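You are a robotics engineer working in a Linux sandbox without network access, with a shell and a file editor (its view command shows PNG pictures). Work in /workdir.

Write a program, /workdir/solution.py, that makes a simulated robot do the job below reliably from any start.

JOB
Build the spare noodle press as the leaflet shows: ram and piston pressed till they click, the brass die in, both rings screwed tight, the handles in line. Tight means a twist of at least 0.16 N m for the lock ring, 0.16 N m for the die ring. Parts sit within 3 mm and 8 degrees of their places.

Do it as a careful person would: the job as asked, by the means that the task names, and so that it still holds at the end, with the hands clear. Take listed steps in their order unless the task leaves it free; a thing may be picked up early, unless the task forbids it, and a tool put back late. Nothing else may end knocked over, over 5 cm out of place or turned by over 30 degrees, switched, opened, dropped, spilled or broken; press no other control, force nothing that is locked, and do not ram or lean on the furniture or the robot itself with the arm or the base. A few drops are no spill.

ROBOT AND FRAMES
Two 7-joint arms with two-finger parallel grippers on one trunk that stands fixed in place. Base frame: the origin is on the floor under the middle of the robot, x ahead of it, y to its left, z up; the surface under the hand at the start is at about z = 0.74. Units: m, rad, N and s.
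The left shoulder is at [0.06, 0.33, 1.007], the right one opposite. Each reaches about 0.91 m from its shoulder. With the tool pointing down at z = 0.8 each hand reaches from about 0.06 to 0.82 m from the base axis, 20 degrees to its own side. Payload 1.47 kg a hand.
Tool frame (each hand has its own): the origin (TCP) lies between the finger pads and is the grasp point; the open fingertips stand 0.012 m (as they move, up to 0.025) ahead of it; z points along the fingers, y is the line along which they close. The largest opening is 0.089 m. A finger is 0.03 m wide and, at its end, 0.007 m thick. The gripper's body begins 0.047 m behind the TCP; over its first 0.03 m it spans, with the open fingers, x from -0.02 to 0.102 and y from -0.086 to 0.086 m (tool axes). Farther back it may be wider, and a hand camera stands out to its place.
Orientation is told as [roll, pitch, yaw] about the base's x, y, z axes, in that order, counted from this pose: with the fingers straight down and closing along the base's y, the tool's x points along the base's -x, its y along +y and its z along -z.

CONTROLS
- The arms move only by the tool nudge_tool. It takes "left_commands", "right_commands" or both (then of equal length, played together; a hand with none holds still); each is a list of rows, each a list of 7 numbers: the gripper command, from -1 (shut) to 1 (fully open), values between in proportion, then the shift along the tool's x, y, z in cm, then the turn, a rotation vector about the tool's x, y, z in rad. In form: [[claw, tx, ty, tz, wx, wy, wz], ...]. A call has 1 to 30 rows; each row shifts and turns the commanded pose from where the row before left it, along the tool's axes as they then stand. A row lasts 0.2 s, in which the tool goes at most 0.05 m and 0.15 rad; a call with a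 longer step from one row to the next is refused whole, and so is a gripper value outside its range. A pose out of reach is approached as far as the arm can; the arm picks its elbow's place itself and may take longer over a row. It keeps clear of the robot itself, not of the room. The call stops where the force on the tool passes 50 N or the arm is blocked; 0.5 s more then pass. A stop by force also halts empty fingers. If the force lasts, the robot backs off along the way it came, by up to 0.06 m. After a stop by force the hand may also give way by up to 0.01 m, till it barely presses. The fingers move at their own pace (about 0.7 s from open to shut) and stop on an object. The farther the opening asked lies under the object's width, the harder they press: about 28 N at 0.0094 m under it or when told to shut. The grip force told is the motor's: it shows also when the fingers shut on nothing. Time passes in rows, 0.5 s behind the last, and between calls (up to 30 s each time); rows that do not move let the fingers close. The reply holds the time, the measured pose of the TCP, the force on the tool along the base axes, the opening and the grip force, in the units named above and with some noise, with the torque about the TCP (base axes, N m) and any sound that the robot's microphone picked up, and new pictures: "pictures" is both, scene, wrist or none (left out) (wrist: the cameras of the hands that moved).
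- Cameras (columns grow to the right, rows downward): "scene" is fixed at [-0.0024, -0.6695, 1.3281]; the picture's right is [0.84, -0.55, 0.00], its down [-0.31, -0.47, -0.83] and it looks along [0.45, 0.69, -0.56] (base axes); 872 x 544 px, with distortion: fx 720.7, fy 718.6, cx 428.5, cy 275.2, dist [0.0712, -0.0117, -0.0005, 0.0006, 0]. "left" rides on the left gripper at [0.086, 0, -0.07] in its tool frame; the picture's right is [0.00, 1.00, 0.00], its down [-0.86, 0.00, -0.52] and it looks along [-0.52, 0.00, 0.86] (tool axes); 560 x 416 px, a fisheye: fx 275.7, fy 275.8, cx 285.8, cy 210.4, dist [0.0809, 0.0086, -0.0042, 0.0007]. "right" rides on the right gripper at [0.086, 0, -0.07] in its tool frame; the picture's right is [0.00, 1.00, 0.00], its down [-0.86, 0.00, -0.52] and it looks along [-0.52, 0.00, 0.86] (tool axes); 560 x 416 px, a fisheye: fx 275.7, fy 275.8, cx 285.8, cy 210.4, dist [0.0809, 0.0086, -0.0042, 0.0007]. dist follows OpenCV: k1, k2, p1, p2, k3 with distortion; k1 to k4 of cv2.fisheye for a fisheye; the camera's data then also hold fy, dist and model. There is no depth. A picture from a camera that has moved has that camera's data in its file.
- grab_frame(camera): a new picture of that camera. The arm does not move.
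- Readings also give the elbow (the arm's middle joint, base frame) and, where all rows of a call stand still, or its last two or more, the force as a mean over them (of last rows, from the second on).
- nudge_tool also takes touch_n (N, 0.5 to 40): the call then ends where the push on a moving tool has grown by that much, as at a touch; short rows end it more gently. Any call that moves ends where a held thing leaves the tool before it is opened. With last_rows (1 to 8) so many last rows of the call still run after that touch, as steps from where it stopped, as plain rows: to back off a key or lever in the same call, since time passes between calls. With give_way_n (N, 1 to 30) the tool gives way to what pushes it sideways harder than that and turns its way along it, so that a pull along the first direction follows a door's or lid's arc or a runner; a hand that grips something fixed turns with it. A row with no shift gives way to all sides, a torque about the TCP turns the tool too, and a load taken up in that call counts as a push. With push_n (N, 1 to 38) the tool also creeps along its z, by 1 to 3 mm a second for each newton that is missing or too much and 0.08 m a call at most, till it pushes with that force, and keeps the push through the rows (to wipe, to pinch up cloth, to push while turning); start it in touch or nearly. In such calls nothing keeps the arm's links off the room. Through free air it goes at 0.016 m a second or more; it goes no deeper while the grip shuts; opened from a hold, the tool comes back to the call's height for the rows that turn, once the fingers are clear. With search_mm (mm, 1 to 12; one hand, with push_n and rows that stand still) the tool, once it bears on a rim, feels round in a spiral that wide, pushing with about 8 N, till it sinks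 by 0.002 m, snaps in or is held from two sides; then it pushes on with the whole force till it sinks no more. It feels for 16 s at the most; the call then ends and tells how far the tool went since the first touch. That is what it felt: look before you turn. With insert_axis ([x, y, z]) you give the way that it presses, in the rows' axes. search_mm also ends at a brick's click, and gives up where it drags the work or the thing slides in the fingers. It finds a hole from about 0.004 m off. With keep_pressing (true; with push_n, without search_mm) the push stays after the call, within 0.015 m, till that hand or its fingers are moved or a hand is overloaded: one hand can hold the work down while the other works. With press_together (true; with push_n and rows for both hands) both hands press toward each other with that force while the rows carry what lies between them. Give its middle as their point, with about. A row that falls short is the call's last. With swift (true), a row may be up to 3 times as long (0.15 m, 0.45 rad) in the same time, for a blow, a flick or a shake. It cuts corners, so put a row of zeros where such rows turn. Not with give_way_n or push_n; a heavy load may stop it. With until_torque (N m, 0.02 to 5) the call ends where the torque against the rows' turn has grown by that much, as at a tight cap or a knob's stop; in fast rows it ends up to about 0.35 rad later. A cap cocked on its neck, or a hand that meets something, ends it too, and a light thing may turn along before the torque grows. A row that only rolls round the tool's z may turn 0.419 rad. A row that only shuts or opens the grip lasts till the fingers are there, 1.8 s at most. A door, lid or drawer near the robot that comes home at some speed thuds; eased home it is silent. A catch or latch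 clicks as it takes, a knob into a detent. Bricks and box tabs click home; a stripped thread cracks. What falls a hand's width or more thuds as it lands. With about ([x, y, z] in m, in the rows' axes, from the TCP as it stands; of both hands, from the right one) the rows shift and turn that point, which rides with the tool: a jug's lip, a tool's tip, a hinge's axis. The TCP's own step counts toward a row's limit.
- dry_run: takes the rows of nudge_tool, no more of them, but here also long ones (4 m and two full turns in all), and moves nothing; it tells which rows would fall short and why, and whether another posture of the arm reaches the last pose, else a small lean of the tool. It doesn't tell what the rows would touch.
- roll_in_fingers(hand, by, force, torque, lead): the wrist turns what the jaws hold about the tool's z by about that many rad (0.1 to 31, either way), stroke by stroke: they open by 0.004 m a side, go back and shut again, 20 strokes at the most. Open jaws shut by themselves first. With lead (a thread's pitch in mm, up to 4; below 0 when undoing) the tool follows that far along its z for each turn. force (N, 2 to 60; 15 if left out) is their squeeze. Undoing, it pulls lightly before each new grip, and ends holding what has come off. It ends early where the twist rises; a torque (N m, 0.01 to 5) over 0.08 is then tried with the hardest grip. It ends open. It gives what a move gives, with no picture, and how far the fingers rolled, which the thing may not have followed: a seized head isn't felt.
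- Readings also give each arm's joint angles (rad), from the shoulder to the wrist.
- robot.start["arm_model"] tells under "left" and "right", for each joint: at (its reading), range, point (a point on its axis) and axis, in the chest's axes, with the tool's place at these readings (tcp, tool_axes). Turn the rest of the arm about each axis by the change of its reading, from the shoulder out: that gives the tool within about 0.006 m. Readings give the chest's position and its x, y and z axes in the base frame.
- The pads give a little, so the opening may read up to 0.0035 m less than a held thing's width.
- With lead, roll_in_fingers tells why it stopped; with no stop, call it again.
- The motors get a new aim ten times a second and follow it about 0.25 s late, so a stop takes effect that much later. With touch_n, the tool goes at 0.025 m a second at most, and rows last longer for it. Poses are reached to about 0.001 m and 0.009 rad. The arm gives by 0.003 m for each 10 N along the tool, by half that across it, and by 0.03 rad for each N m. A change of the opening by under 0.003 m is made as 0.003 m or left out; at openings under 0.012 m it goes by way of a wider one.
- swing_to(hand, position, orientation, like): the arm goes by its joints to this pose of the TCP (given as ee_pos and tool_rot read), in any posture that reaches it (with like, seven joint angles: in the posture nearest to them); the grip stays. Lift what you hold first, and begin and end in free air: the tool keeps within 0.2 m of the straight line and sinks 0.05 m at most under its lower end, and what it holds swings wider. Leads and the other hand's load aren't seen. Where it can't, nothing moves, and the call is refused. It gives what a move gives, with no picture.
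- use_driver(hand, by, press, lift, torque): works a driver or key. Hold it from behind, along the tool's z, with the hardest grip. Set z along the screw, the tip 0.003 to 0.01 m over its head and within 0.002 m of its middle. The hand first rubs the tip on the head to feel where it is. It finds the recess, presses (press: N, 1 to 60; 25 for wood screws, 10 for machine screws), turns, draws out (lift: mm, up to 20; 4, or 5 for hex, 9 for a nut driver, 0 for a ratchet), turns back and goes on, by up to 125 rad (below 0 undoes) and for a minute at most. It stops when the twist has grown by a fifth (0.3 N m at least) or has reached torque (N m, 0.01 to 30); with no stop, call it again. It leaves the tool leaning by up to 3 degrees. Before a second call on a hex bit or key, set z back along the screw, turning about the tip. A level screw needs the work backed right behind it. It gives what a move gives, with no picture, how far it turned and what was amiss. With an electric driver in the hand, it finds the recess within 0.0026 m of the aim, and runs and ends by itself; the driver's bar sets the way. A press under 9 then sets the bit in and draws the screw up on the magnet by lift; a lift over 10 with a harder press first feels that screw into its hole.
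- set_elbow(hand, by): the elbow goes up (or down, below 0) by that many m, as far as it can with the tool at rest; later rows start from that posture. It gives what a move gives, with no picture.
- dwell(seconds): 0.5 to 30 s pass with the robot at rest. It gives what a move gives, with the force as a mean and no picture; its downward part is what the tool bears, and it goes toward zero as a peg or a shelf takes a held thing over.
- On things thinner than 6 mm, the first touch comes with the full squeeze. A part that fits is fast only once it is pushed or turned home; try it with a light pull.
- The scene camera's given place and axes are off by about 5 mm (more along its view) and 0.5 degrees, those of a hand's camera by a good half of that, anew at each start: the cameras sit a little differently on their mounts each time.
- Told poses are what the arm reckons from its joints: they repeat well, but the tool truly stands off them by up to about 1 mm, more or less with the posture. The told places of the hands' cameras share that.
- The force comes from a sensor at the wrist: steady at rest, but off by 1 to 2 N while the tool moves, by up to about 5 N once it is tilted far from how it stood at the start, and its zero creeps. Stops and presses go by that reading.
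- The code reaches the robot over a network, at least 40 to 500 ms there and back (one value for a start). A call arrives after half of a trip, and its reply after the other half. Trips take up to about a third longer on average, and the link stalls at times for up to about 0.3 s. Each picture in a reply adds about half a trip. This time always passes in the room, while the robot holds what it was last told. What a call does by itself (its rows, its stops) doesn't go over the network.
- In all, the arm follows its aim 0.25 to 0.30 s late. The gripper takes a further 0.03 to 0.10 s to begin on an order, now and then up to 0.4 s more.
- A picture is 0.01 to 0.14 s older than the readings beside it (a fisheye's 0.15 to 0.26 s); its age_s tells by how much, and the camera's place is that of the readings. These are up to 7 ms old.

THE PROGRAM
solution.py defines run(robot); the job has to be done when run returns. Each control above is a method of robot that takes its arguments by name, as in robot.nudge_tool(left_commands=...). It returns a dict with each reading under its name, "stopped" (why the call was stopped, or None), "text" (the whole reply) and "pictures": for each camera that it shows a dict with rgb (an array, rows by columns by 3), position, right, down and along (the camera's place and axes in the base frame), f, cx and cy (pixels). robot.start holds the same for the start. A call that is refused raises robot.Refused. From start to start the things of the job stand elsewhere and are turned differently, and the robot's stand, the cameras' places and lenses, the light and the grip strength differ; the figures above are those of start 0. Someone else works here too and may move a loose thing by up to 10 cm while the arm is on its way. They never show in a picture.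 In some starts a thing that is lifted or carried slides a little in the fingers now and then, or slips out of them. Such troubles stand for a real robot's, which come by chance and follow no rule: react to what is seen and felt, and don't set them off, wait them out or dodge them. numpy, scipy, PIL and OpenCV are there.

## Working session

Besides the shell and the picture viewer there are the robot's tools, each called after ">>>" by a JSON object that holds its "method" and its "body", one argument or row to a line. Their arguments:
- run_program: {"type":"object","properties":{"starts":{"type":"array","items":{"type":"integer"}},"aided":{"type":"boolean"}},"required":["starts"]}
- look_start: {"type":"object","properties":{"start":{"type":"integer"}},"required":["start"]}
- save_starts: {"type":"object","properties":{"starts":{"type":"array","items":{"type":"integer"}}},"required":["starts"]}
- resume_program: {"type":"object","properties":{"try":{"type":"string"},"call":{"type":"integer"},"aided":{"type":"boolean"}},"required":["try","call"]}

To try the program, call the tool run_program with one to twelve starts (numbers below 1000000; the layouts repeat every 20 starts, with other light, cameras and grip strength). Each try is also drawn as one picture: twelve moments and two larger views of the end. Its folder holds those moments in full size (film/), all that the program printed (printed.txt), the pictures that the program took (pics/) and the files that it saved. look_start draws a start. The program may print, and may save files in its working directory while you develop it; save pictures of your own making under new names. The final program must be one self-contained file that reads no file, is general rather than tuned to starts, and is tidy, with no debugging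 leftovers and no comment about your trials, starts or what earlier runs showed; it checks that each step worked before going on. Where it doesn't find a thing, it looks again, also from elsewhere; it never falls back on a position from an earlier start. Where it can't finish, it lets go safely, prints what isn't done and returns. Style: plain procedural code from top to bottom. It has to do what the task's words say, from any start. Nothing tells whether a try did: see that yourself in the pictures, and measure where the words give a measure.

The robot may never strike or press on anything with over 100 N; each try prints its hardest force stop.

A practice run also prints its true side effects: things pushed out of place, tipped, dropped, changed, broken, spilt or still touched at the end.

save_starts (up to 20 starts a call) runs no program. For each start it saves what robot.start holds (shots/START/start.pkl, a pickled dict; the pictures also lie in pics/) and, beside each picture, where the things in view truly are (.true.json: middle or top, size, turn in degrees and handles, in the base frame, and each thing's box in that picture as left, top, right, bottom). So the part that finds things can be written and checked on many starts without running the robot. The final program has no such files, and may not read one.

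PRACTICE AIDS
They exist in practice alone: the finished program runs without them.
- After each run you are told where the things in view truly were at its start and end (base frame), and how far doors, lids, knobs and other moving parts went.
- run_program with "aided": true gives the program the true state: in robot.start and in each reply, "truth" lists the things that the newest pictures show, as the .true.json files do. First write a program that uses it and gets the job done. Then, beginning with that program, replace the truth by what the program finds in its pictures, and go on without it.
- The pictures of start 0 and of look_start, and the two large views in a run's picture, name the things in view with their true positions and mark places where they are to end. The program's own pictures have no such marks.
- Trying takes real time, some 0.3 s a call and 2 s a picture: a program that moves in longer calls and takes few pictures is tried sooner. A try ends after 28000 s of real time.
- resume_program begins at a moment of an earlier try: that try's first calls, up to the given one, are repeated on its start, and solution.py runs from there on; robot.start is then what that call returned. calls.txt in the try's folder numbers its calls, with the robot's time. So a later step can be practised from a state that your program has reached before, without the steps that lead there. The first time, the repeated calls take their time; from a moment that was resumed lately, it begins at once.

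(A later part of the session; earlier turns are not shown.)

>>> {"method": "run_program", "body": {
  "starts": [45,46,51,52,53,54,55,56,57,58,59,60],
  "aided": true
}}

```text
start 45: the program ran to its end; ended at 506 s after 336 calls; force stops 0; side effects: none; picture: runs/021_start45/film.png
truly, at the start (base frame, m): pale wooden handle middle [0.561, -0.213, 0.749], turned 93.0 degrees; pipe barrel middle [0.428, -0.15, 0.792], turned 42.0 degrees; dark wooden handle middle [0.357, 0.052, 0.749], turned 112.0 degrees; ribbed sleeve middle [0.569, -0.423, 0.759], turned 120.0 degrees; brass noodle die middle [0.669, -0.111, 0.747], turned 90.0 degrees; wooden ram middle [0.504, 0.073, 0.754], turned 79.0 degrees; piston head middle [0.692, 0.041, 0.748], turned -75.0 degrees; lock ring middle [0.467, -0.34, 0.748], turned 138.0 degrees; die ring middle [0.718, 0.164, 0.751], turned 95.0 degrees; slotted ribbon die middle [0.44, -0.42, 0.747], turned -60.0 degrees; pink mesh rack middle [0.435, -0.615, 0.75], turned -90.0 degrees; leaflet middle [0.856, -0.101, 0.873], turned -92.0 degrees
truly, at the end (base frame, m): pale wooden handle middle [0.487, -0.044, 0.749], turned -57.0 degrees; dark wooden handle middle [0.357, 0.052, 0.749], turned 112.0 degrees; ribbed sleeve middle [0.569, -0.423, 0.759], turned 120.0 degrees; brass noodle die middle [0.669, -0.111, 0.747], turned 90.0 degrees; lock ring middle [0.467, -0.34, 0.748], turned 138.0 degrees; die ring middle [0.718, 0.164, 0.751], turned 95.0 degrees; slotted ribbon die middle [0.44, -0.42, 0.747], turned -60.0 degrees; pink mesh rack middle [0.435, -0.615, 0.75], turned -90.0 degrees; bamboo spacer middle [0.38, -0.8, 0.757], turned -90.0 degrees
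truly, parts that move: light switch rocker turns from -7 (shut) to 7 (open) degrees: 7 at the start, 7 to 7 on the way, 7 at the end
 pale [0.8065 0.6903 3.0979] 0 0 [0.479, -0.039, 0.796] 0.066
TROUBLE slid both ram [ 1.8749 -0.3783 -0.292 ] 1 0 [0.5, -0.029, 0.838] 0.028
TROUBLE moved barrel [ 0.428 -0.15   0.74 ] [ 0.428 -0.223  0.74 ] 39.0 tcp [ 0.4285 -0.1499  0.9321]
TROUBLE press moved [ 0.482 -0.041  0.74 ] [ 0.487 -0.044  0.846]
   TROUBLE descent t 225.0 l [0.3566, 0.0513, 0.7698] F [-0.2, 0.5, 2.3] T [-0.02, 0.01, 0.03] gap 0.0888 0.3 q7 -0.452 stopped in row 10 (left hand): the force on the tool changed by as muc 
TROUBLE dark the fingers met something over the dark 225.0 left [0.3566 0.0513 0.7698]  stopped in row 10 (left hand): the force on the tool changed by as much as was a 0.3
TROUBLE   now [('dark', [0.357, 0.052, 0.749], 0)]
   TROUBLE descent t 284.6 l [0.3566, 0.0516, 0.7698] F [-0.5, -0.3, 2.4] T [0.04, -0.02, 0.0] gap 0.0892 0.1 q7 -0.304 stopped in row 10 (left hand): the force on the tool changed by as muc 
TROUBLE dark the fingers met something over the dark 284.6 left [0.3566 0.0516 0.7698]  stopped in row 10 (left hand): the force on the tool changed by as much as was a 0.1
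TROUBLE   now [('dark', [0.357, 0.052, 0.749], 0)]
   TROUBLE descent t 342.2 l [0.3571, 0.0517, 0.77] F [-0.5, 0.0, 2.1] T [0.03, -0.02, 0.01] gap 0.0892 0.2 q7 -0.075 stopped in row 10 (left hand): the force on the tool changed by as muc 
TROUBLE dark the fingers met something over the dark 342.2 left [0.3571 0.0517 0.77  ]  stopped in row 10 (left hand): the force on the tool changed by as much as was a 0.2
TROUBLE   now [('dark', [0.357, 0.052, 0.749], 0)]
   TROUBLE descent t 399.7 l [0.3583, 0.0524, 0.7694] F [-0.1, -0.3, 2.5] T [0.01, -0.01, 0.01] gap 0.0892 0.1 q7 -1.285 stopped in row 10 (left hand): the force on the tool changed by as muc 
TROUBLE dark the fingers met something over the dark 399.7 left [0.3583 0.0524 0.7694]  stopped in row 10 (left hand): the force on the tool changed by as much as was a 0.1
TROUBLE   now [('dark', [0.357, 0.052, 0.749], 0)]
   TROUBLE descent t 458.7 l [0.3582, 0.0524, 0.7697] F [0.7, 0.2, 1.1] T [0.03, 0.03, 0.03] gap 0.0888 0.1 q7 -1.337 stopped in row 10 (left hand): the force on the tool changed by as muc 
TROUBLE dark the fingers met something over the dark 458.7 left [0.3582 0.0524 0.7697]  stopped in row 10 (left hand): the force on the tool changed by as much as was a 0.1
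TROUBLE   now [('dark', [0.357, 0.052, 0.749], 0)]
MISHAP too many
MISHAP sees [('dark', [0.357, 0.052, 0.749], 0)]
MISHAP sees [('dark', [0.357, 0.052, 0.749], 0)]

start 46: the program ran to its end; ended at 415 s after 233 calls; force stops 0; side effects: none; picture: runs/021_start46/film.png
truly, at the start (base frame, m): pale wooden handle middle [0.53, 0.03, 0.749], turned -90.0 degrees; pipe barrel middle [0.682, 0.147, 0.792], turned 30.0 degrees; dark wooden handle middle [0.399, 0.221, 0.749], turned 112.0 degrees; ribbed sleeve middle [0.554, -0.171, 0.759], turned 150.0 degrees; brass noodle die middle [0.678, -0.187, 0.747], turned -92.0 degrees; wooden ram middle [0.773, 0.206, 0.754], turned -1.0 degrees; piston head middle [0.444, 0.004, 0.748], turned 52.0 degrees; lock ring middle [0.624, -0.093, 0.748], turned 176.0 degrees; die ring middle [0.618, 0.015, 0.751], turned 148.0 degrees; slotted ribbon die middle [0.44, -0.27, 0.747], turned -60.0 degrees
truly, at the end (base frame, m): pale wooden handle middle [0.531, 0.031, 0.749], turned -90.0 degrees; pipe barrel middle [0.531, 0.031, 0.81], turned 30.0 degrees; dark wooden handle middle [0.531, 0.031, 0.773], turned 90.0 degrees; ribbed sleeve middle [0.531, 0.031, 0.801], turned 150.0 degrees; brass noodle die middle [0.531, 0.031, 0.863], turned -91.0 degrees; lock ring middle [0.531, 0.031, 0.834], turned 176.0 degrees; die ring middle [0.531, 0.031, 0.869], turned 149.0 degrees; pink mesh rack middle [0.435, -0.465, 0.75], turned -90.0 degrees; bamboo spacer middle [0.38, -0.65, 0.757], turned -90.0 degrees; slotted ribbon die middle [0.44, -0.27, 0.747], turned -60.0 degrees; pink mesh rack middle [0.635, -0.535, 0.75], turned -70.0 degrees; tower foot middle [0.53, -0.75, 0.796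], turned -90.0 degrees
DONE

start 51: the program ran to its end; ended at 462 s after 297 calls; force stops 0; side effects: none; picture: runs/021_start51/film.png
truly, at the start (base frame, m): pale wooden handle middle [0.558, -0.225, 0.749], turned -9.0 degrees; pipe barrel middle [0.365, -0.252, 0.792], turned -7.0 degrees; dark wooden handle middle [0.357, 0.007, 0.749], turned -92.0 degrees; ribbed sleeve middle [0.453, 0.011, 0.759], turned 23.0 degrees; brass noodle die middle [0.597, -0.107, 0.747], turned 159.0 degrees; wooden ram middle [0.586, 0.167, 0.754], turned -120.0 degrees; piston head middle [0.456, 0.298, 0.748], turned -68.0 degrees; lock ring middle [0.492, -0.117, 0.748], turned 122.0 degrees; die ring middle [0.441, 0.131, 0.751], turned 1.0 degrees; slotted ribbon die middle [0.44, -0.32, 0.747], turned -60.0 degrees; pink mesh rack middle [0.435, -0.515, 0.75], turned -90.0 degrees
truly, at the end (base frame, m): pale wooden handle middle [0.523, -0.042, 0.749], turned 15.0 degrees; pipe barrel middle [0.523, -0.042, 0.81], turned -8.0 degrees; dark wooden handle middle [0.522, -0.042, 0.773], turned 15.0 degrees; ribbed sleeve middle [0.523, -0.042, 0.801], turned 23.0 degrees; brass noodle die middle [0.523, -0.042, 0.863], turned 160.0 degrees; lock ring middle [0.523, -0.042, 0.834], turned 138.0 degrees; die ring middle [0.523, -0.042, 0.869], turned 0.0 degrees; pink mesh rack middle [0.435, -0.515, 0.75], turned -90.0 degrees; slotted ribbon die middle [0.44, -0.32, 0.747], turned -60.0 degrees; bamboo spacer middle [0.38, -0.7, 0.757], turned -90.0 degrees; pink mesh rack middle [0.635, -0.585, 0.75], turned -70.0 degrees
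   TROUBLE descent t 58.7 r [0.5573, -0.2253, 0.7705] F [-0.5, 0.1, 1.2] T [-0.1, 0.03, -0.03] gap 0.0888 0.4 q7 0.209 stopped in row 10 (right hand): the force on the tool changed by as mu 
TROUBLE pale the fingers met something over the pale 58.7 right [ 0.5573 -0.2253  0.7705]  stopped in row 10 (right hand): the force on the tool changed by as much as was  0.4
TROUBLE   now [('pale', [0.612, -0.289, 0.749], 0)]
DONE

start 52: the program ran to its end; ended at 456 s after 292 calls; force stops 0; side effects: none; picture: runs/021_start52/film.png
truly, at the start (base frame, m): pale wooden handle middle [0.529, -0.096, 0.749], turned 4.0 degrees; pipe barrel middle [0.675, -0.464, 0.792], turned 156.0 degrees; dark wooden handle middle [0.34, -0.023, 0.749], turned -87.0 degrees; ribbed sleeve middle [0.474, -0.182, 0.759], turned -3.0 degrees; brass noodle die middle [0.607, -0.297, 0.747], turned -123.0 degrees; wooden ram middle [0.67, 0.18, 0.754], turned -71.0 degrees; piston head middle [0.49, -0.27, 0.748], turned 35.0 degrees; lock ring middle [0.33, -0.278, 0.748], turned 177.0 degrees; die ring middle [0.531, 0.146, 0.751], turned 118.0 degrees; slotted ribbon die middle [0.39, -0.47, 0.747], turned -60.0 degrees; pink mesh rack middle [0.385, -0.665, 0.75], turned -90.0 degrees
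truly, at the end (base frame, m): pale wooden handle middle [0.44, 0.001, 0.749], turned 75.0 degrees; pipe barrel middle [0.441, 0.001, 0.81], turned 155.0 degrees; dark wooden handle middle [0.441, 0.001, 0.773], turned -108.0 degrees; ribbed sleeve middle [0.442, 0.001, 0.801], turned -3.0 degrees; brass noodle die middle [0.441, 0.001, 0.863], turned -123.0 degrees; lock ring middle [0.441, 0.001, 0.834], turned 177.0 degrees; die ring middle [0.441, 0.001, 0.869], turned 119.0 degrees; slotted ribbon die middle [0.39, -0.47, 0.747], turned -60.0 degrees; pink mesh rack middle [0.385, -0.665, 0.75], turned -90.0 degrees
TROUBLE slid taken ram [0.098  1.0052 0.995 ] 3 0 [0.42, 0.001, 0.969] 0.0283
TROUBLE slid both ram [-0.1793  0.9299  0.7955] 3 0 [0.462, -0.012, 0.837] 0.0283
TROUBLE slid over ram [ 0.9301 -0.1868  0.0028] 3 0 [0.439, 0.0, 0.82] 0.0283
TROUBLE stop 233.2 right [ 0.3398 -0.0295  0.8248] 0.0 stopped in row 5 (right hand): the held thing left the tool; the commanded pose is now the []
TROUBLE slid lifted dark [-19.164   -1.5238  53.6841] 0 0 [0.339, -0.023, 0.749] 0.0
TROUBLE dark dropped 234.1 right [ 0.3402 -0.0292  0.8248] held  13.2
TROUBLE   now [('dark', [0.339, -0.023, 0.749], 0)]
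DONE

start 53: the program ran to its end; ended at 486 s after 275 calls; force stops 0; side effects: none; picture: runs/021_start53/film.png
truly, at the start (base frame, m): pale wooden handle middle [0.505, -0.004, 0.749], turned -76.0 degrees; pipe barrel middle [0.512, -0.339, 0.792], turned -114.0 degrees; dark wooden handle middle [0.409, 0.263, 0.749], turned -143.0 degrees; ribbed sleeve middle [0.334, -0.146, 0.759], turned -119.0 degrees; brass noodle die middle [0.381, -0.06, 0.747], turned 28.0 degrees; wooden ram middle [0.61, 0.272, 0.754], turned 24.0 degrees; piston head middle [0.61, -0.068, 0.748], turned 123.0 degrees; lock ring middle [0.584, -0.226, 0.748], turned 117.0 degrees; die ring middle [0.653, 0.153, 0.751], turned 128.0 degrees; slotted ribbon die middle [0.39, -0.32, 0.747], turned -60.0 degrees; leaflet middle [0.818, 0.03, 0.873], turned -85.0 degrees
truly, at the end (base frame, m): pale wooden handle middle [0.506, -0.002, 0.749], turned -76.0 degrees; pipe barrel middle [0.506, -0.003, 0.81], turned -115.0 degrees; dark wooden handle middle [0.506, -0.002, 0.773], turned 103.0 degrees; ribbed sleeve middle [0.506, -0.003, 0.801], turned -123.0 degrees; brass noodle die middle [0.506, -0.003, 0.863], turned 33.0 degrees; lock ring middle [0.506, -0.003, 0.834], turned 117.0 degrees; die ring middle [0.506, -0.003, 0.869], turned 128.0 degrees; pink mesh rack middle [0.385, -0.515, 0.75], turned -90.0 degrees; slotted ribbon die middle [0.39, -0.32, 0.747], turned -60.0 degrees; bamboo spacer middle [0.33, -0.7, 0.757], turned -90.0 degrees; pink mesh rack middle [0.585, -0.585, 0.75], turned -70.0 degrees
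TROUBLE stop 342.8 right [ 0.3805 -0.0606  0.8317] 0.0 stopped in row 5 (right hand): the held thing left the tool; the commanded pose is now the []
TROUBLE slid lifted die [-0.0983 -0.44   64.0009] 0 0 [0.381, -0.06, 0.747] 0.0
TROUBLE die dropped 343.8 right [ 0.3806 -0.0604  0.8315] held  22.7
TROUBLE   now [('die', [0.381, -0.06, 0.747], 0)]
DONE

start 54: the program ran to its end; ended at 382 s after 253 calls; force stops 0; side effects: none; picture: runs/021_start54/film.png
truly, at the start (base frame, m): pale wooden handle middle [0.394, -0.191, 0.749], turned 5.0 degrees; pipe barrel middle [0.611, -0.172, 0.792], turned -113.0 degrees; dark wooden handle middle [0.329, 0.053, 0.749], turned -112.0 degrees; ribbed sleeve middle [0.516, -0.375, 0.759], turned 98.0 degrees; brass noodle die middle [0.571, -0.027, 0.747], turned -67.0 degrees; wooden ram middle [0.336, 0.277, 0.754], turned 117.0 degrees; piston head middle [0.464, 0.082, 0.748], turned 145.0 degrees; lock ring middle [0.527, -0.291, 0.748], turned -114.0 degrees; die ring middle [0.496, -0.095, 0.751], turned 56.0 degrees; slotted ribbon die middle [0.39, -0.37, 0.747], turned -60.0 degrees
truly, at the end (base frame, m): pale wooden handle middle [0.384, -0.06, 0.749], turned 75.0 degrees; pipe barrel middle [0.383, -0.059, 0.81], turned -112.0 degrees; dark wooden handle middle [0.383, -0.059, 0.773], turned -105.0 degrees; ribbed sleeve middle [0.383, -0.059, 0.801], turned 98.0 degrees; brass noodle die middle [0.384, -0.059, 0.863], turned -66.0 degrees; piston head middle [0.384, -0.06, 0.846], turned 145.0 degrees; lock ring middle [0.383, -0.059, 0.834], turned -115.0 degrees; die ring middle [0.383, -0.059, 0.869], turned 56.0 degrees; slotted ribbon die middle [0.39, -0.37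, 0.747], turned -60.0 degrees; pink mesh rack middle [0.385, -0.565, 0.75], turned -90.0 degrees; bamboo spacer middle [0.33, -0.75, 0.757], turned -90.0 degrees; pink mesh rack middle [0.585, -0.635, 0.75], turned -70.0 degrees
truly, parts that move: light switch rocker turns from -7 (shut) to 7 (open) degrees: 7 at the start, 7 to 7 on the way, 7 at the end
DONE

start 55: the program crashed; ended at 107 s after 60 calls; force stops 0; side effects: np ram is still touched; picture: runs/021_start55/film.png
truly, at the start (base frame, m): pale wooden handle middle [0.653, 0.017, 0.749], turned -90.0 degrees; pipe barrel middle [0.543, -0.299, 0.792], turned 47.0 degrees; dark wooden handle middle [0.361, 0.186, 0.749], turned -71.0 degrees; ribbed sleeve middle [0.327, -0.068, 0.759], turned 130.0 degrees; brass noodle die middle [0.46, -0.061, 0.747], turned -130.0 degrees; wooden ram middle [0.566, 0.022, 0.754], turned -4.0 degrees; piston head middle [0.488, 0.052, 0.748], turned 150.0 degrees; lock ring middle [0.446, -0.234, 0.748], turned -17.0 degrees; die ring middle [0.617, 0.248, 0.751], turned 102.0 degrees; slotted ribbon die middle [0.39, -0.37, 0.747], turned -60.0 degrees
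truly, at the end (base frame, m): pale wooden handle middle [0.422, 0.0, 0.749], turned -105.0 degrees; pipe barrel middle [0.543, -0.299, 0.792], turned 47.0 degrees; dark wooden handle middle [0.361, 0.186, 0.749], turned -71.0 degrees; ribbed sleeve middle [0.327, -0.068, 0.759], turned 130.0 degrees; brass noodle die middle [0.46, -0.061, 0.747], turned -130.0 degrees; wooden ram middle [0.42, 0.173, 0.957], turned 177.0 degrees; piston head middle [0.488, 0.052, 0.748], turned 150.0 degrees; lock ring middle [0.446, -0.234, 0.748], turned -17.0 degrees; die ring middle [0.617, 0.248, 0.751], turned 102.0 degrees; slotted ribbon die middle [0.39, -0.37, 0.747], turned -60.0 degrees; pink mesh rack middle [0.385, -0.565, 0.75], turned -90.0 degrees; bamboo spacer middle [0.33, -0.75, 0.757], turned -90.0 degrees; pink mesh rack middle [0.585, -0.635, 0.75], turned -70.0 degrees
Traceback (most recent call last):
  File "solution.py", line 638, in run
    hand_over(w, hand, name)
    ~~~~~~~~~^^^^^^^^^^^^^^^
  File "solution.py", line 441, in hand_over
    swing(w, giver, foot - rot @ offset, rot, like=np.array([0.1, 0.27, 0.13, 2.36, 1.76, 1.43, 0.5]))
    ~~~~~^^^^^^^^^^^^^^^^^^^^^^^^^^^^^^^^^^^^^^^^^^^^^^^^^^^^^^^^^^^^^^^^^^^^^^^^^^^^^^^^^^^^^^^^^^^^^
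  File "solution.py", line 135, in swing
    w.reply = w.robot.swing_to(hand=hand, position=[float(v) for v in pos], orientation=[float(v) for v in angles],
              ~~~~~~~~~~~~~~~~^^^^^^^^^^^^^^^^^^^^^^^^^^^^^^^^^^^^^^^^^^^^^^^^^^^^^^^^^^^^^^^^^^^^^^^^^^^^^^^^^^^^^
Refused: it found no way there; nothing moved

start 56: the program ran to its end; ended at 322 s after 226 calls; force stops 0; side effects: none; picture: runs/021_start56/film.png
truly, at the start (base frame, m): pale wooden handle middle [0.397, -0.039, 0.749], turned -100.0 degrees; pipe barrel middle [0.577, -0.155, 0.792], turned -138.0 degrees; dark wooden handle middle [0.272, -0.001, 0.749], turned 80.0 degrees; ribbed sleeve middle [0.514, -0.041, 0.759], turned 154.0 degrees; brass noodle die middle [0.321, -0.247, 0.747], turned 102.0 degrees; wooden ram middle [0.481, 0.176, 0.754], turned 162.0 degrees; piston head middle [0.614, -0.048, 0.748], turned -20.0 degrees; lock ring middle [0.414, -0.266, 0.748], turned 121.0 degrees; die ring middle [0.695, 0.287, 0.751], turned -159.0 degrees; slotted ribbon die middle [0.34, -0.32, 0.747], turned -60.0 degrees; leaflet middle [0.756, -0.073, 0.873], turned -90.0 degrees; pink mesh rack middle [0.335, -0.515, 0.75], turned -90.0 degrees
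truly, at the end (base frame, m): pale wooden handle middle [0.398, -0.036, 0.749], turned -100.0 degrees; pipe barrel middle [0.398, -0.036, 0.81], turned -138.0 degrees; dark wooden handle middle [0.398, -0.036, 0.773], turned 80.0 degrees; ribbed sleeve middle [0.398, -0.035, 0.801], turned 154.0 degrees; brass noodle die middle [0.398, -0.036, 0.863], turned 102.0 degrees; lock ring middle [0.398, -0.036, 0.834], turned 121.0 degrees; die ring middle [0.398, -0.036, 0.869], turned -160.0 degrees; pink mesh rack middle [0.335, -0.515, 0.75], turned -90.0 degrees; slotted ribbon die middle [0.34, -0.32, 0.747], turned -60.0 degrees; bamboo spacer middle [0.28, -0.7, 0.757], turned -90.0 degrees; pink mesh rack middle [0.535, -0.585, 0.75], turned -70.0 degrees; tower foot middle [0.43, -0.8, 0.796], turned -90.0 degrees
DONE

start 57: the program ran to its end; ended at 377 s after 237 calls; force stops 0; side effects: none; picture: runs/021_start57/film.png
truly, at the start (base frame, m): pale wooden handle middle [0.479, -0.053, 0.749], turned -17.0 degrees; pipe barrel middle [0.556, -0.194, 0.792], turned 156.0 degrees; dark wooden handle middle [0.288, 0.165, 0.749], turned -89.0 degrees; ribbed sleeve middle [0.621, -0.286, 0.759], turned -26.0 degrees; brass noodle die middle [0.48, 0.081, 0.747], turned 36.0 degrees; wooden ram middle [0.669, -0.059, 0.754], turned 167.0 degrees; piston head middle [0.471, 0.242, 0.748], turned 25.0 degrees; lock ring middle [0.363, -0.218, 0.748], turned 136.0 degrees; die ring middle [0.591, 0.119, 0.751], turned -154.0 degrees; slotted ribbon die middle [0.39, -0.32, 0.747], turned -60.0 degrees; leaflet middle [0.817, -0.034, 0.873], turned -92.0 degrees
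truly, at the end (base frame, m): pale wooden handle middle [0.48, -0.053, 0.749], turned -17.0 degrees; pipe barrel middle [0.481, -0.053, 0.81], turned 156.0 degrees; dark wooden handle middle [0.481, -0.053, 0.773], turned -17.0 degrees; ribbed sleeve middle [0.482, -0.053, 0.801], turned -26.0 degrees; brass noodle die middle [0.482, -0.054, 0.863], turned 42.0 degrees; lock ring middle [0.481, -0.053, 0.834], turned 131.0 degrees; die ring middle [0.481, -0.053, 0.869], turned -154.0 degrees; pink mesh rack middle [0.385, -0.515, 0.75], turned -90.0 degrees; slotted ribbon die middle [0.39, -0.32, 0.747], turned -60.0 degrees; bamboo spacer middle [0.33, -0.7, 0.757], turned -90.0 degrees; pink mesh rack middle [0.585, -0.585, 0.75], turned -70.0 degrees
DONE

start 58: the program ran to its end; ended at 398 s after 239 calls; force stops 0; side effects: none; picture: runs/021_start58/film.png
truly, at the start (base frame, m): pale wooden handle middle [0.41, -0.088, 0.749], turned -13.0 degrees; pipe barrel middle [0.542, -0.333, 0.792], turned -123.0 degrees; dark wooden handle middle [0.375, 0.085, 0.749], turned -176.0 degrees; ribbed sleeve middle [0.361, -0.204, 0.759], turned 2.0 degrees; brass noodle die middle [0.337, -0.282, 0.747], turned -163.0 degrees; wooden ram middle [0.657, 0.149, 0.754], turned 96.0 degrees; piston head middle [0.58, 0.08, 0.748], turned 44.0 degrees; lock ring middle [0.52, -0.217, 0.748], turned 122.0 degrees; die ring middle [0.602, 0.264, 0.751], turned -28.0 degrees; leaflet middle [0.746, -0.15, 0.873], turned -96.0 degrees; slotted ribbon die middle [0.34, -0.37, 0.747], turned -60.0 degrees
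truly, at the end (base frame, m): pale wooden handle middle [0.411, -0.088, 0.749], turned -13.0 degrees; pipe barrel middle [0.412, -0.088, 0.81], turned -122.0 degrees; dark wooden handle middle [0.412, -0.087, 0.773], turned 172.0 degrees; ribbed sleeve middle [0.412, -0.087, 0.801], turned 1.0 degrees; brass noodle die middle [0.412, -0.087, 0.863], turned -162.0 degrees; lock ring middle [0.412, -0.088, 0.834], turned 132.0 degrees; die ring middle [0.412, -0.088, 0.869], turned -28.0 degrees; slotted ribbon die middle [0.34, -0.37, 0.747], turned -60.0 degrees; pink mesh rack middle [0.335, -0.565, 0.75], turned -90.0 degrees; pink mesh rack middle [0.535, -0.635, 0.75], turned -70.0 degrees; bamboo spacer middle [0.28, -0.75, 0.757], turned -90.0 degrees
TROUBLE slid both die [-0.5539  0.6942 -1.5983] 1 0 [0.387, -0.095, 0.901] 0.0379
DONE

start 59: the program ran to its end; ended at 471 s after 293 calls; force stops 0; side effects: none; picture: runs/021_start59/film.png
truly, at the start (base frame, m): pale wooden handle middle [0.411, -0.227, 0.749], turned 89.0 degrees; pipe barrel middle [0.603, -0.329, 0.792], turned -83.0 degrees; dark wooden handle middle [0.411, 0.076, 0.749], turned -83.0 degrees; ribbed sleeve middle [0.322, -0.25, 0.759], turned 122.0 degrees; brass noodle die middle [0.526, -0.282, 0.747], turned 159.0 degrees; wooden ram middle [0.542, -0.151, 0.754], turned 43.0 degrees; piston head middle [0.325, -0.118, 0.748], turned -139.0 degrees; lock ring middle [0.547, -0.429, 0.748], turned 125.0 degrees; die ring middle [0.634, 0.071, 0.751], turned -110.0 degrees; slotted ribbon die middle [0.39, -0.47, 0.747], turned -60.0 degrees; pink mesh rack middle [0.385, -0.665, 0.75], turned -90.0 degrees
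truly, at the end (base frame, m): pale wooden handle middle [0.524, 0.0, 0.749], turned 60.0 degrees; pipe barrel middle [0.525, 0.0, 0.81], turned -79.0 degrees; dark wooden handle middle [0.525, 0.0, 0.773], turned -123.0 degrees; ribbed sleeve middle [0.525, -0.001, 0.801], turned 124.0 degrees; brass noodle die middle [0.412, -0.187, 0.747], turned 35.0 degrees; piston head middle [0.524, 0.0, 0.846], turned -136.0 degrees; lock ring middle [0.525, 0.0, 0.834], turned 125.0 degrees; die ring middle [0.634, 0.071, 0.751], turned -110.0 degrees; slotted ribbon die middle [0.39, -0.47, 0.747], turned -60.0 degrees; pink mesh rack middle [0.385, -0.665, 0.75], turned -90.0 degrees
truly, parts that move: light switch rocker turns from -7 (shut) to 7 (open) degrees: 7 at the start, 7 to 7 on the way, 7 at the end
TROUBLE slid both ram [-1.0756 -0.2534  1.4993] 1 0 [0.544, 0.013, 0.835] 0.0285
TROUBLE slid over piston [-0.0975  0.6923  2.7021] 0 0 [0.523, -0.002, 0.863] 0.0291
TROUBLE slid both dark [0.3395 0.3752 2.1989] 0 0 [0.584, -0.035, 0.899] 0.066
TROUBLE stop 348.2 right [ 0.5165 -0.1741  0.9498] 0.0 stopped in row 4 (right hand): the held thing left the tool; the commanded pose is now the ['heard: thud']
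TROUBLE die the right hand was stopped on its way 348.2 right [ 0.5165 -0.1741  0.9498] held stopped in row 4 (right hand): the held thing left the tool; the commanded pose  20.7
TROUBLE   now [('die', [0.486, -0.144, 0.747], 0)]
TROUBLE stop 417.7 right [ 0.4859 -0.1439  0.9494] 0.0 stopped in row 3 (right hand): the held thing left the tool; the commanded pose is now the ['heard: thud']
TROUBLE die the right hand was stopped on its way up 417.7 right [ 0.4859 -0.1439  0.9494] held stopped in row 3 (right hand): the held thing left the tool; the commanded pose  21.2
TROUBLE   now [('die', [0.412, -0.187, 0.747], 180)]
MISHAP the right hand was stopped on its way up
MISHAP sees [('die', [0.412, -0.187, 0.747], 180)]
MISHAP sees [('die', [0.412, -0.187, 0.747], 180)]

start 60: the program ran to its end; ended at 495 s after 275 calls; force stops 0; side effects: none; picture: runs/021_start60/film.png
truly, at the start (base frame, m): pale wooden handle middle [0.356, -0.057, 0.749], turned 173.0 degrees; pipe barrel middle [0.383, -0.202, 0.792], turned -29.0 degrees; dark wooden handle middle [0.255, 0.147, 0.749], turned 98.0 degrees; ribbed sleeve middle [0.562, -0.142, 0.759], turned -156.0 degrees; brass noodle die middle [0.268, -0.254, 0.747], turned -145.0 degrees; wooden ram middle [0.48, 0.257, 0.754], turned -130.0 degrees; piston head middle [0.569, 0.254, 0.748], turned -175.0 degrees; lock ring middle [0.554, -0.021, 0.748], turned -175.0 degrees; die ring middle [0.447, 0.066, 0.751], turned 157.0 degrees; slotted ribbon die middle [0.34, -0.32, 0.747], turned -60.0 degrees; leaflet middle [0.735, 0.068, 0.873], turned -93.0 degrees; pink mesh rack middle [0.335, -0.515, 0.75], turned -90.0 degrees
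truly, at the end (base frame, m): pale wooden handle middle [0.358, -0.057, 0.749], turned 173.0 degrees; pipe barrel middle [0.358, -0.058, 0.81], turned -30.0 degrees; dark wooden handle middle [0.358, -0.058, 0.773], turned 173.0 degrees; ribbed sleeve middle [0.358, -0.058, 0.801], turned -156.0 degrees; brass noodle die middle [0.358, -0.058, 0.863], turned -145.0 degrees; lock ring middle [0.358, -0.058, 0.834], turned -175.0 degrees; die ring middle [0.358, -0.058, 0.869], turned 156.0 degrees; pink mesh rack middle [0.335, -0.515, 0.75], turned -90.0 degrees; slotted ribbon die middle [0.34, -0.32, 0.747], turned -60.0 degrees; bamboo spacer middle [0.28, -0.7, 0.757], turned -90.0 degrees; pink mesh rack middle [0.535, -0.585, 0.75], turned -70.0 degrees; tower foot middle [0.43, -0.8, 0.796], turned -90.0 degrees
TROUBLE moved ram [0.5183 0.2249 0.754 ] [0.5031 0.2875 0.754 ] -118.0 tcp [0.4961 0.2427 0.7682]
TROUBLE ram moved 63.7 left [0.4961 0.2427 0.7682]   0.1
TROUBLE   now [('ram', [0.459, 0.311, 0.754], 90)]
DONE
```

```bash
cd /workdir/dev && ls -la && cat p1_head.py p2_motion.py
```

```text
total 80
drwxr-xr-x 2 agent agent  4096 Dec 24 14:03 .
drwxr-xr-x 7 agent agent  4096 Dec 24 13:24 ..
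-rw-r--r-- 1 agent agent  3702 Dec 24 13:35 cal.pkl
-rw-r--r-- 1 agent agent  1089 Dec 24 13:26 col1.py
-rw-r--r-- 1 agent agent   511 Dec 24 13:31 data.py
-rw-r--r-- 1 agent agent  3066 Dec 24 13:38 p1_head.py
-rw-r--r-- 1 agent agent  8483 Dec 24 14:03 p2_motion.py
-rw-r--r-- 1 agent agent  4171 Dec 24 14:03 p3_truth.py
-rw-r--r-- 1 agent agent 14969 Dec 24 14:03 p4_job.py
-rw-r--r-- 1 agent agent   898 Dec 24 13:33 t2.py
-rw-r--r-- 1 agent agent   192 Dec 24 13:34 t3.py
-rw-r--r-- 1 agent agent  2435 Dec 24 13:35 t4.py
-rw-r--r-- 1 agent agent  3004 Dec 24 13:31 t_cal.py
-rw-r--r-- 1 agent agent   762 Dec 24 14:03 vw.py
"""Builds the noodle press of the leaflet with two arms.

The hand cameras survey the table and calibrate themselves on its pattern. Each
part is then looked at closely, picked up, measured in the fingers, set on the
press by feel and checked. One hand holds the handles while the other screws.

A pose is a pair (position, rotation matrix) in the base frame. A part's pose has
its origin in the middle of its foot, z along its axis and x along a handle.
"""
from types import SimpleNamespace

import cv2
import numpy as np
from scipy.optimize import least_squares
from scipy.spatial.transform import Rotation

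TABLE = 0.74
UP = np.array([0.0, 0.0, 1.0])
SIDE = {'left': 1, 'right': -1}
OTHER = {'left': 'right', 'right': 'left'}
TOOL_DOWN = np.diag([-1.0, 1.0, -1.0])
FULL_OPENING = 0.089

# radius and height; width between the fingers; height of the TCP over the foot when
# gripped; height of the foot over the table when it meets the press and when it is home
PARTS = {
    'pale': dict(radius=0.034, height=0.018, width=0.066, grip=0.025, meets=0.0, home=0.0),
    'ram': dict(radius=0.014, height=0.100, width=0.028, grip=0.096, meets=0.018, home=0.006),
    'piston': dict(radius=0.015, height=0.016, width=0.030, grip=0.028, meets=0.106, home=0.098),
    'barrel': dict(radius=0.026, height=0.104, width=0.037, grip=0.102, meets=0.114, home=0.018),
    'dark': dict(radius=0.034, height=0.018, width=0.066, grip=0.025, meets=0.122, home=0.024),
    'sleeve': dict(radius=0.023, height=0.038, width=0.046, grip=0.043, meets=0.122, home=0.042),
    'lock': dict(radius=0.0245, height=0.016, width=0.049, grip=0.026, meets=0.122, home=0.080),
    'die': dict(radius=0.019, height=0.015, width=0.038, grip=0.028, meets=0.122, home=0.116),
    'cap': dict(radius=0.024, height=0.022, width=0.048, grip=0.030, meets=0.131, home=0.112),
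}
HANDLES = ('pale', 'dark')
HANDLE_SHAPE = ([0.0, 0.02, 0.03, 0.057, 0.085, 0.13], [0.034, 0.030, 0.026, 0.017, 0.014, 0.013])


class Mishap(Exception):
    """A step did not go as planned."""


def spin(vector):
    return Rotation.from_rotvec(vector).as_matrix()


def turn_between(rot_from, rot_to):
    return Rotation.from_matrix(rot_to @ rot_from.T).as_rotvec()


def wrap(angle):
    return (angle + np.pi) % (2 * np.pi) - np.pi


def bearing(vector):
    return np.arctan2(vector[1], vector[0])


def level(angle):
    return np.array([np.cos(angle), np.sin(angle), 0.0])


def at_height(pos, z):
    return np.array([pos[0], pos[1], z])


def apart(a, b):
    return np.hypot(a[0] - b[0], a[1] - b[1])


def upright(axis):
    """The least turn that makes this axis vertical."""
    normal = np.cross(axis, UP)
    return spin(normal / (np.linalg.norm(normal) + 1e-12) * np.arccos(np.clip(axis[2], -1, 1)))


def tool_rot(camera_side, pitch=0.0, roll=0.0):
    """Fingers down with the camera at this bearing, then leant about the tool's y and x."""
    return spin(UP * (camera_side + np.pi)) @ TOOL_DOWN @ spin([0, pitch, 0]) @ spin([roll, 0, 0])


def camera_side(rot):
    return bearing(rot[:, 1]) + np.pi / 2


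# ---------------------------------------------------------------- moving the arms

def measured(w, hand):
    rot = Rotation.from_euler('xyz', w.reply[hand + '_tool_rot']).as_matrix() @ TOOL_DOWN
    return np.array(w.reply[hand + '_ee_pos']), rot


def play(w, hand, poses, **options):
    """Takes the tool through these poses, a row each. Returns why it stopped, or None."""
    for first in range(0, len(poses), 30):
        pos, rot = w.aim[hand]
        rows = []
        for next_pos, next_rot in poses[first:first + 30]:
            row = [w.claw[hand], *(100 * rot.T @ (next_pos - pos)), *(rot.T @ turn_between(rot, next_rot))]
            rows.append([float(value) for value in row])
            pos, rot = next_pos, next_rot
        w.reply = w.robot.nudge_tool(**{hand + '_commands': rows}, **options)
        w.aim[hand] = (pos, rot)
        if w.reply['stopped'] or 'push_n' in options:
            w.aim[hand] = measured(w, hand)
        if w.reply['stopped'] and 'touch_n' not in options:  # DBG
            print('TROUBLE stop', w.reply['time'], hand, w.aim[hand][0], w.reply[hand + '_finger_gap'], w.reply['stopped'][:90], [l for l in w.reply['text'].split('\n') if 'heard' in l])  # DBG
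        if w.reply['stopped']:
            return w.reply['stopped']
    return None


def line(start, goal, step=0.04, swivel=0.0):
    """Poses from start to goal; swivel is the share of the turn that is about the vertical."""
    rest = turn_between(start[1], spin(-swivel * UP) @ goal[1])
    count = max(np.linalg.norm(goal[0] - start[0]) / step, (abs(swivel) + np.linalg.norm(rest)) / 0.14)
    count = max(1, int(np.ceil(count - 1e-6)))
    return [(start[0] + t * (goal[0] - start[0]), spin(t * swivel * UP) @ spin(t * rest) @ start[1])
            for t in np.arange(1, count + 1) / count]


def move(w, hand, pos, rot=None, step=0.04, **options):
    goal = (np.array(pos, float), w.aim[hand][1] if rot is None else rot)
    return play(w, hand, line(w.aim[hand], goal, step), **options)


def rise(w, hand, height, step=0.03):
    move(w, hand, w.aim[hand][0] + height * UP, step=step)


def swing(w, hand, pos, rot, like=None):
    angles = Rotation.from_matrix(rot @ TOOL_DOWN).as_euler('xyz')
    w.reply = w.robot.swing_to(hand=hand, position=[float(v) for v in pos], orientation=[float(v) for v in angles],
                               like=list(w.reply[hand + '_joint angles'] if like is None else like))
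    w.aim[hand] = (np.array(pos, float), rot)


def settle(w, hand):
    """In free air, removes the error that stops and pushes leave between aim and tool."""
    pos, rot = measured(w, hand)
    aim_pos, aim_rot = w.aim[hand]
    if np.linalg.norm(pos - aim_pos) > 0.02:
        w.aim[hand] = (pos, rot)
        raise Mishap(f'the {hand} arm fell short')
    if np.linalg.norm(pos - aim_pos) > 0.0009 or np.linalg.norm(turn_between(rot, aim_rot)) > 0.01:
        swing(w, hand, aim_pos, aim_rot)


def set_fingers(w, hand, opening):
    """Sets the opening (0 shuts with full force) and returns the gap that results."""
    w.claw[hand] = float(np.clip(2 * opening / FULL_OPENING - 1, -1, 1))
    play(w, hand, [w.aim[hand]])
    return w.reply[hand + '_finger_gap']


def shoulder(hand):
    return np.array([0.06, 0.33 * SIDE[hand], 1.007])


def stretch(hand, pos, rot):
    """Distance from the shoulder to the wrist; the arm is straight at 0.725."""
    return np.linalg.norm(pos - 0.247 * rot[:, 2] - shoulder(hand))


def wrist_twist(hand, pos, rot):
    """How far the camera is turned from pointing away from the shoulder."""
    return wrap(camera_side(rot) - bearing(pos - shoulder(hand)))


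def best_swivel(w, hand, pos, rot):
    """The turn about the vertical to this pose that keeps the last joint in its range."""
    now_pos, now_rot = w.aim[hand]
    joint = w.reply[hand + '_joint angles'][6]
    arm_turn = bearing(pos - shoulder(hand)) - bearing(now_pos - shoulder(hand))
    least = wrap(camera_side(rot) - camera_side(now_rot))
    return min(least + 2 * np.pi * np.arange(-1, 2), key=lambda a: abs(joint + SIDE[hand] * (a - arm_turn)))


# ---------------------------------------------------------------- keeping clear of things

def hand_spheres(opening):
    """The hand as rows of x, y, z and radius in the tool frame."""
    half = opening / 2
    side = [(0.009, half + 0.004, 0.016, 0.006), (-0.009, half + 0.004, 0.016, 0.006),
            (0, half + 0.006, -0.008, 0.015), (0, half + 0.022, -0.06, 0.022), (0, 0.03, -0.12, 0.045)]
    middle = [(0, 0, -0.075, 0.028), (0, 0, -0.19, 0.055), (0, 0, -0.25, 0.07),
              (0.086, 0, -0.072, 0.024), (0.05, 0, -0.11, 0.02)]
    return np.array(side + [(x, -y, z, r) for x, y, z, r in side] + middle)


def part_spheres(name, pose):
    """A part as rows of x, y, z and radius in the frame that its pose is given in."""
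    part = PARTS[name]
    if name in HANDLES:
        along = np.linspace(-0.12, 0.12, 17)
        points = np.outer(along, [1, 0, 0]) + part['height'] / 2 * UP
        radii = np.interp(abs(along), *HANDLE_SHAPE)
    else:
        inset = min(0.01, part['height'] / 2)
        points = np.outer(np.linspace(inset, part['height'] - inset, 5), UP)
        radii = np.full(5, part['radius'])
    return np.c_[pose[0] + points @ pose[1].T, radii]


def posts(w, without=()):
    """Everything on the table as upright posts: rows of x, y, top and radius."""
    rows = [w.scenery]
    for name, pose in w.parts.items():
        if name not in without and name not in w.held:
            spheres = part_spheres(name, pose)
            standing = abs(pose[1][2, 2]) > 0.7
            spheres[:, 2] += min(0.01, PARTS[name]['height'] / 2) if standing else PARTS[name]['radius']
            rows.append(spheres)
    return np.vstack(rows)


def clearance(spheres, poses, obstacles):
    """The least distance between the spheres, carried through these poses, and the posts."""
    least = 0.1
    for pos, rot in poses:
        centres = pos + spheres[:, :3] @ rot.T
        near = obstacles[np.hypot(*(obstacles[:, :2] - pos[:2]).T) < 0.3]
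        if len(near):
            beside = np.linalg.norm(centres[:, None, :2] - near[:, :2], axis=2) - near[:, 3]
            above = centres[:, None, 2] - near[:, 2]
            gaps = np.where(above > 0, np.hypot(np.maximum(beside, 0), above), beside)
            least = min(least, (gaps - spheres[:, 3:]).min())
    return least


def load_of(w, hand):
    return next((name for name, (holder, _) in w.held.items() if holder == hand), None)


def travel(w, hand, pos, rot, opening=None):
    """Goes up, across and down to this pose, no higher than the things in the way ask for."""
    start, start_rot = w.aim[hand]
    pos = np.array(pos, float)
    spheres = hand_spheres(max(w.reply[hand + '_finger_gap'], opening or 0))
    name = load_of(w, hand)
    if name:
        spheres = np.vstack([spheres, part_spheres(name, w.held[name][1])])
    obstacles = posts(w)
    swivel = best_swivel(w, hand, pos, rot)
    half_rot = spin(swivel / 2 * UP) @ start_rot
    routes = []
    for extra in np.arange(0, 0.16, 0.03):
        z = max(start[2], pos[2]) + extra
        first, last = (at_height(start, z), start_rot), (at_height(pos, z), rot)
        for back in (0.0, 0.08, 0.16):
            via = ((first[0] + last[0]) / 2 - [back, 0, 0], half_rot)
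            across = line(first, via, swivel=swivel / 2) + line(via, last, swivel=swivel / 2)
            room = clearance(spheres, across, obstacles)
            too_far = max(0, max(stretch(hand, *pose) for pose in across) - 0.715) + max(0, 0.25 - via[0][0])
            routes.append((min(room, 0.02) - 0.02 * (extra + 2 * back) - too_far, first, across))
            if room >= 0.02:
                break
        if routes[-1][0] > 0.0199 - 0.02 * extra:
            break
    _, first, across = max(routes, key=lambda route: route[0])
    if first[0][2] > start[2] + 0.002 and move(w, hand, first[0]):
        raise Mishap(f'the {hand} hand was stopped on its way up')
    if opening is not None:
        w.claw[hand] = 2 * opening / FULL_OPENING - 1
    if play(w, hand, across) or (first[0][2] > pos[2] + 0.002 and move(w, hand, pos)):
        raise Mishap(f'the {hand} hand was stopped on its way')
    w.aim[hand] = (pos, rot)
    settle(w, hand)


def park(w, hand):
    pos = np.array([0.32, 0.46 * SIDE[hand], 1.02])
    if np.linalg.norm(w.aim[hand][0] - pos) > 0.02:
        travel(w, hand, pos, tool_rot(-1.7 * SIDE[hand]), FULL_OPENING)
```

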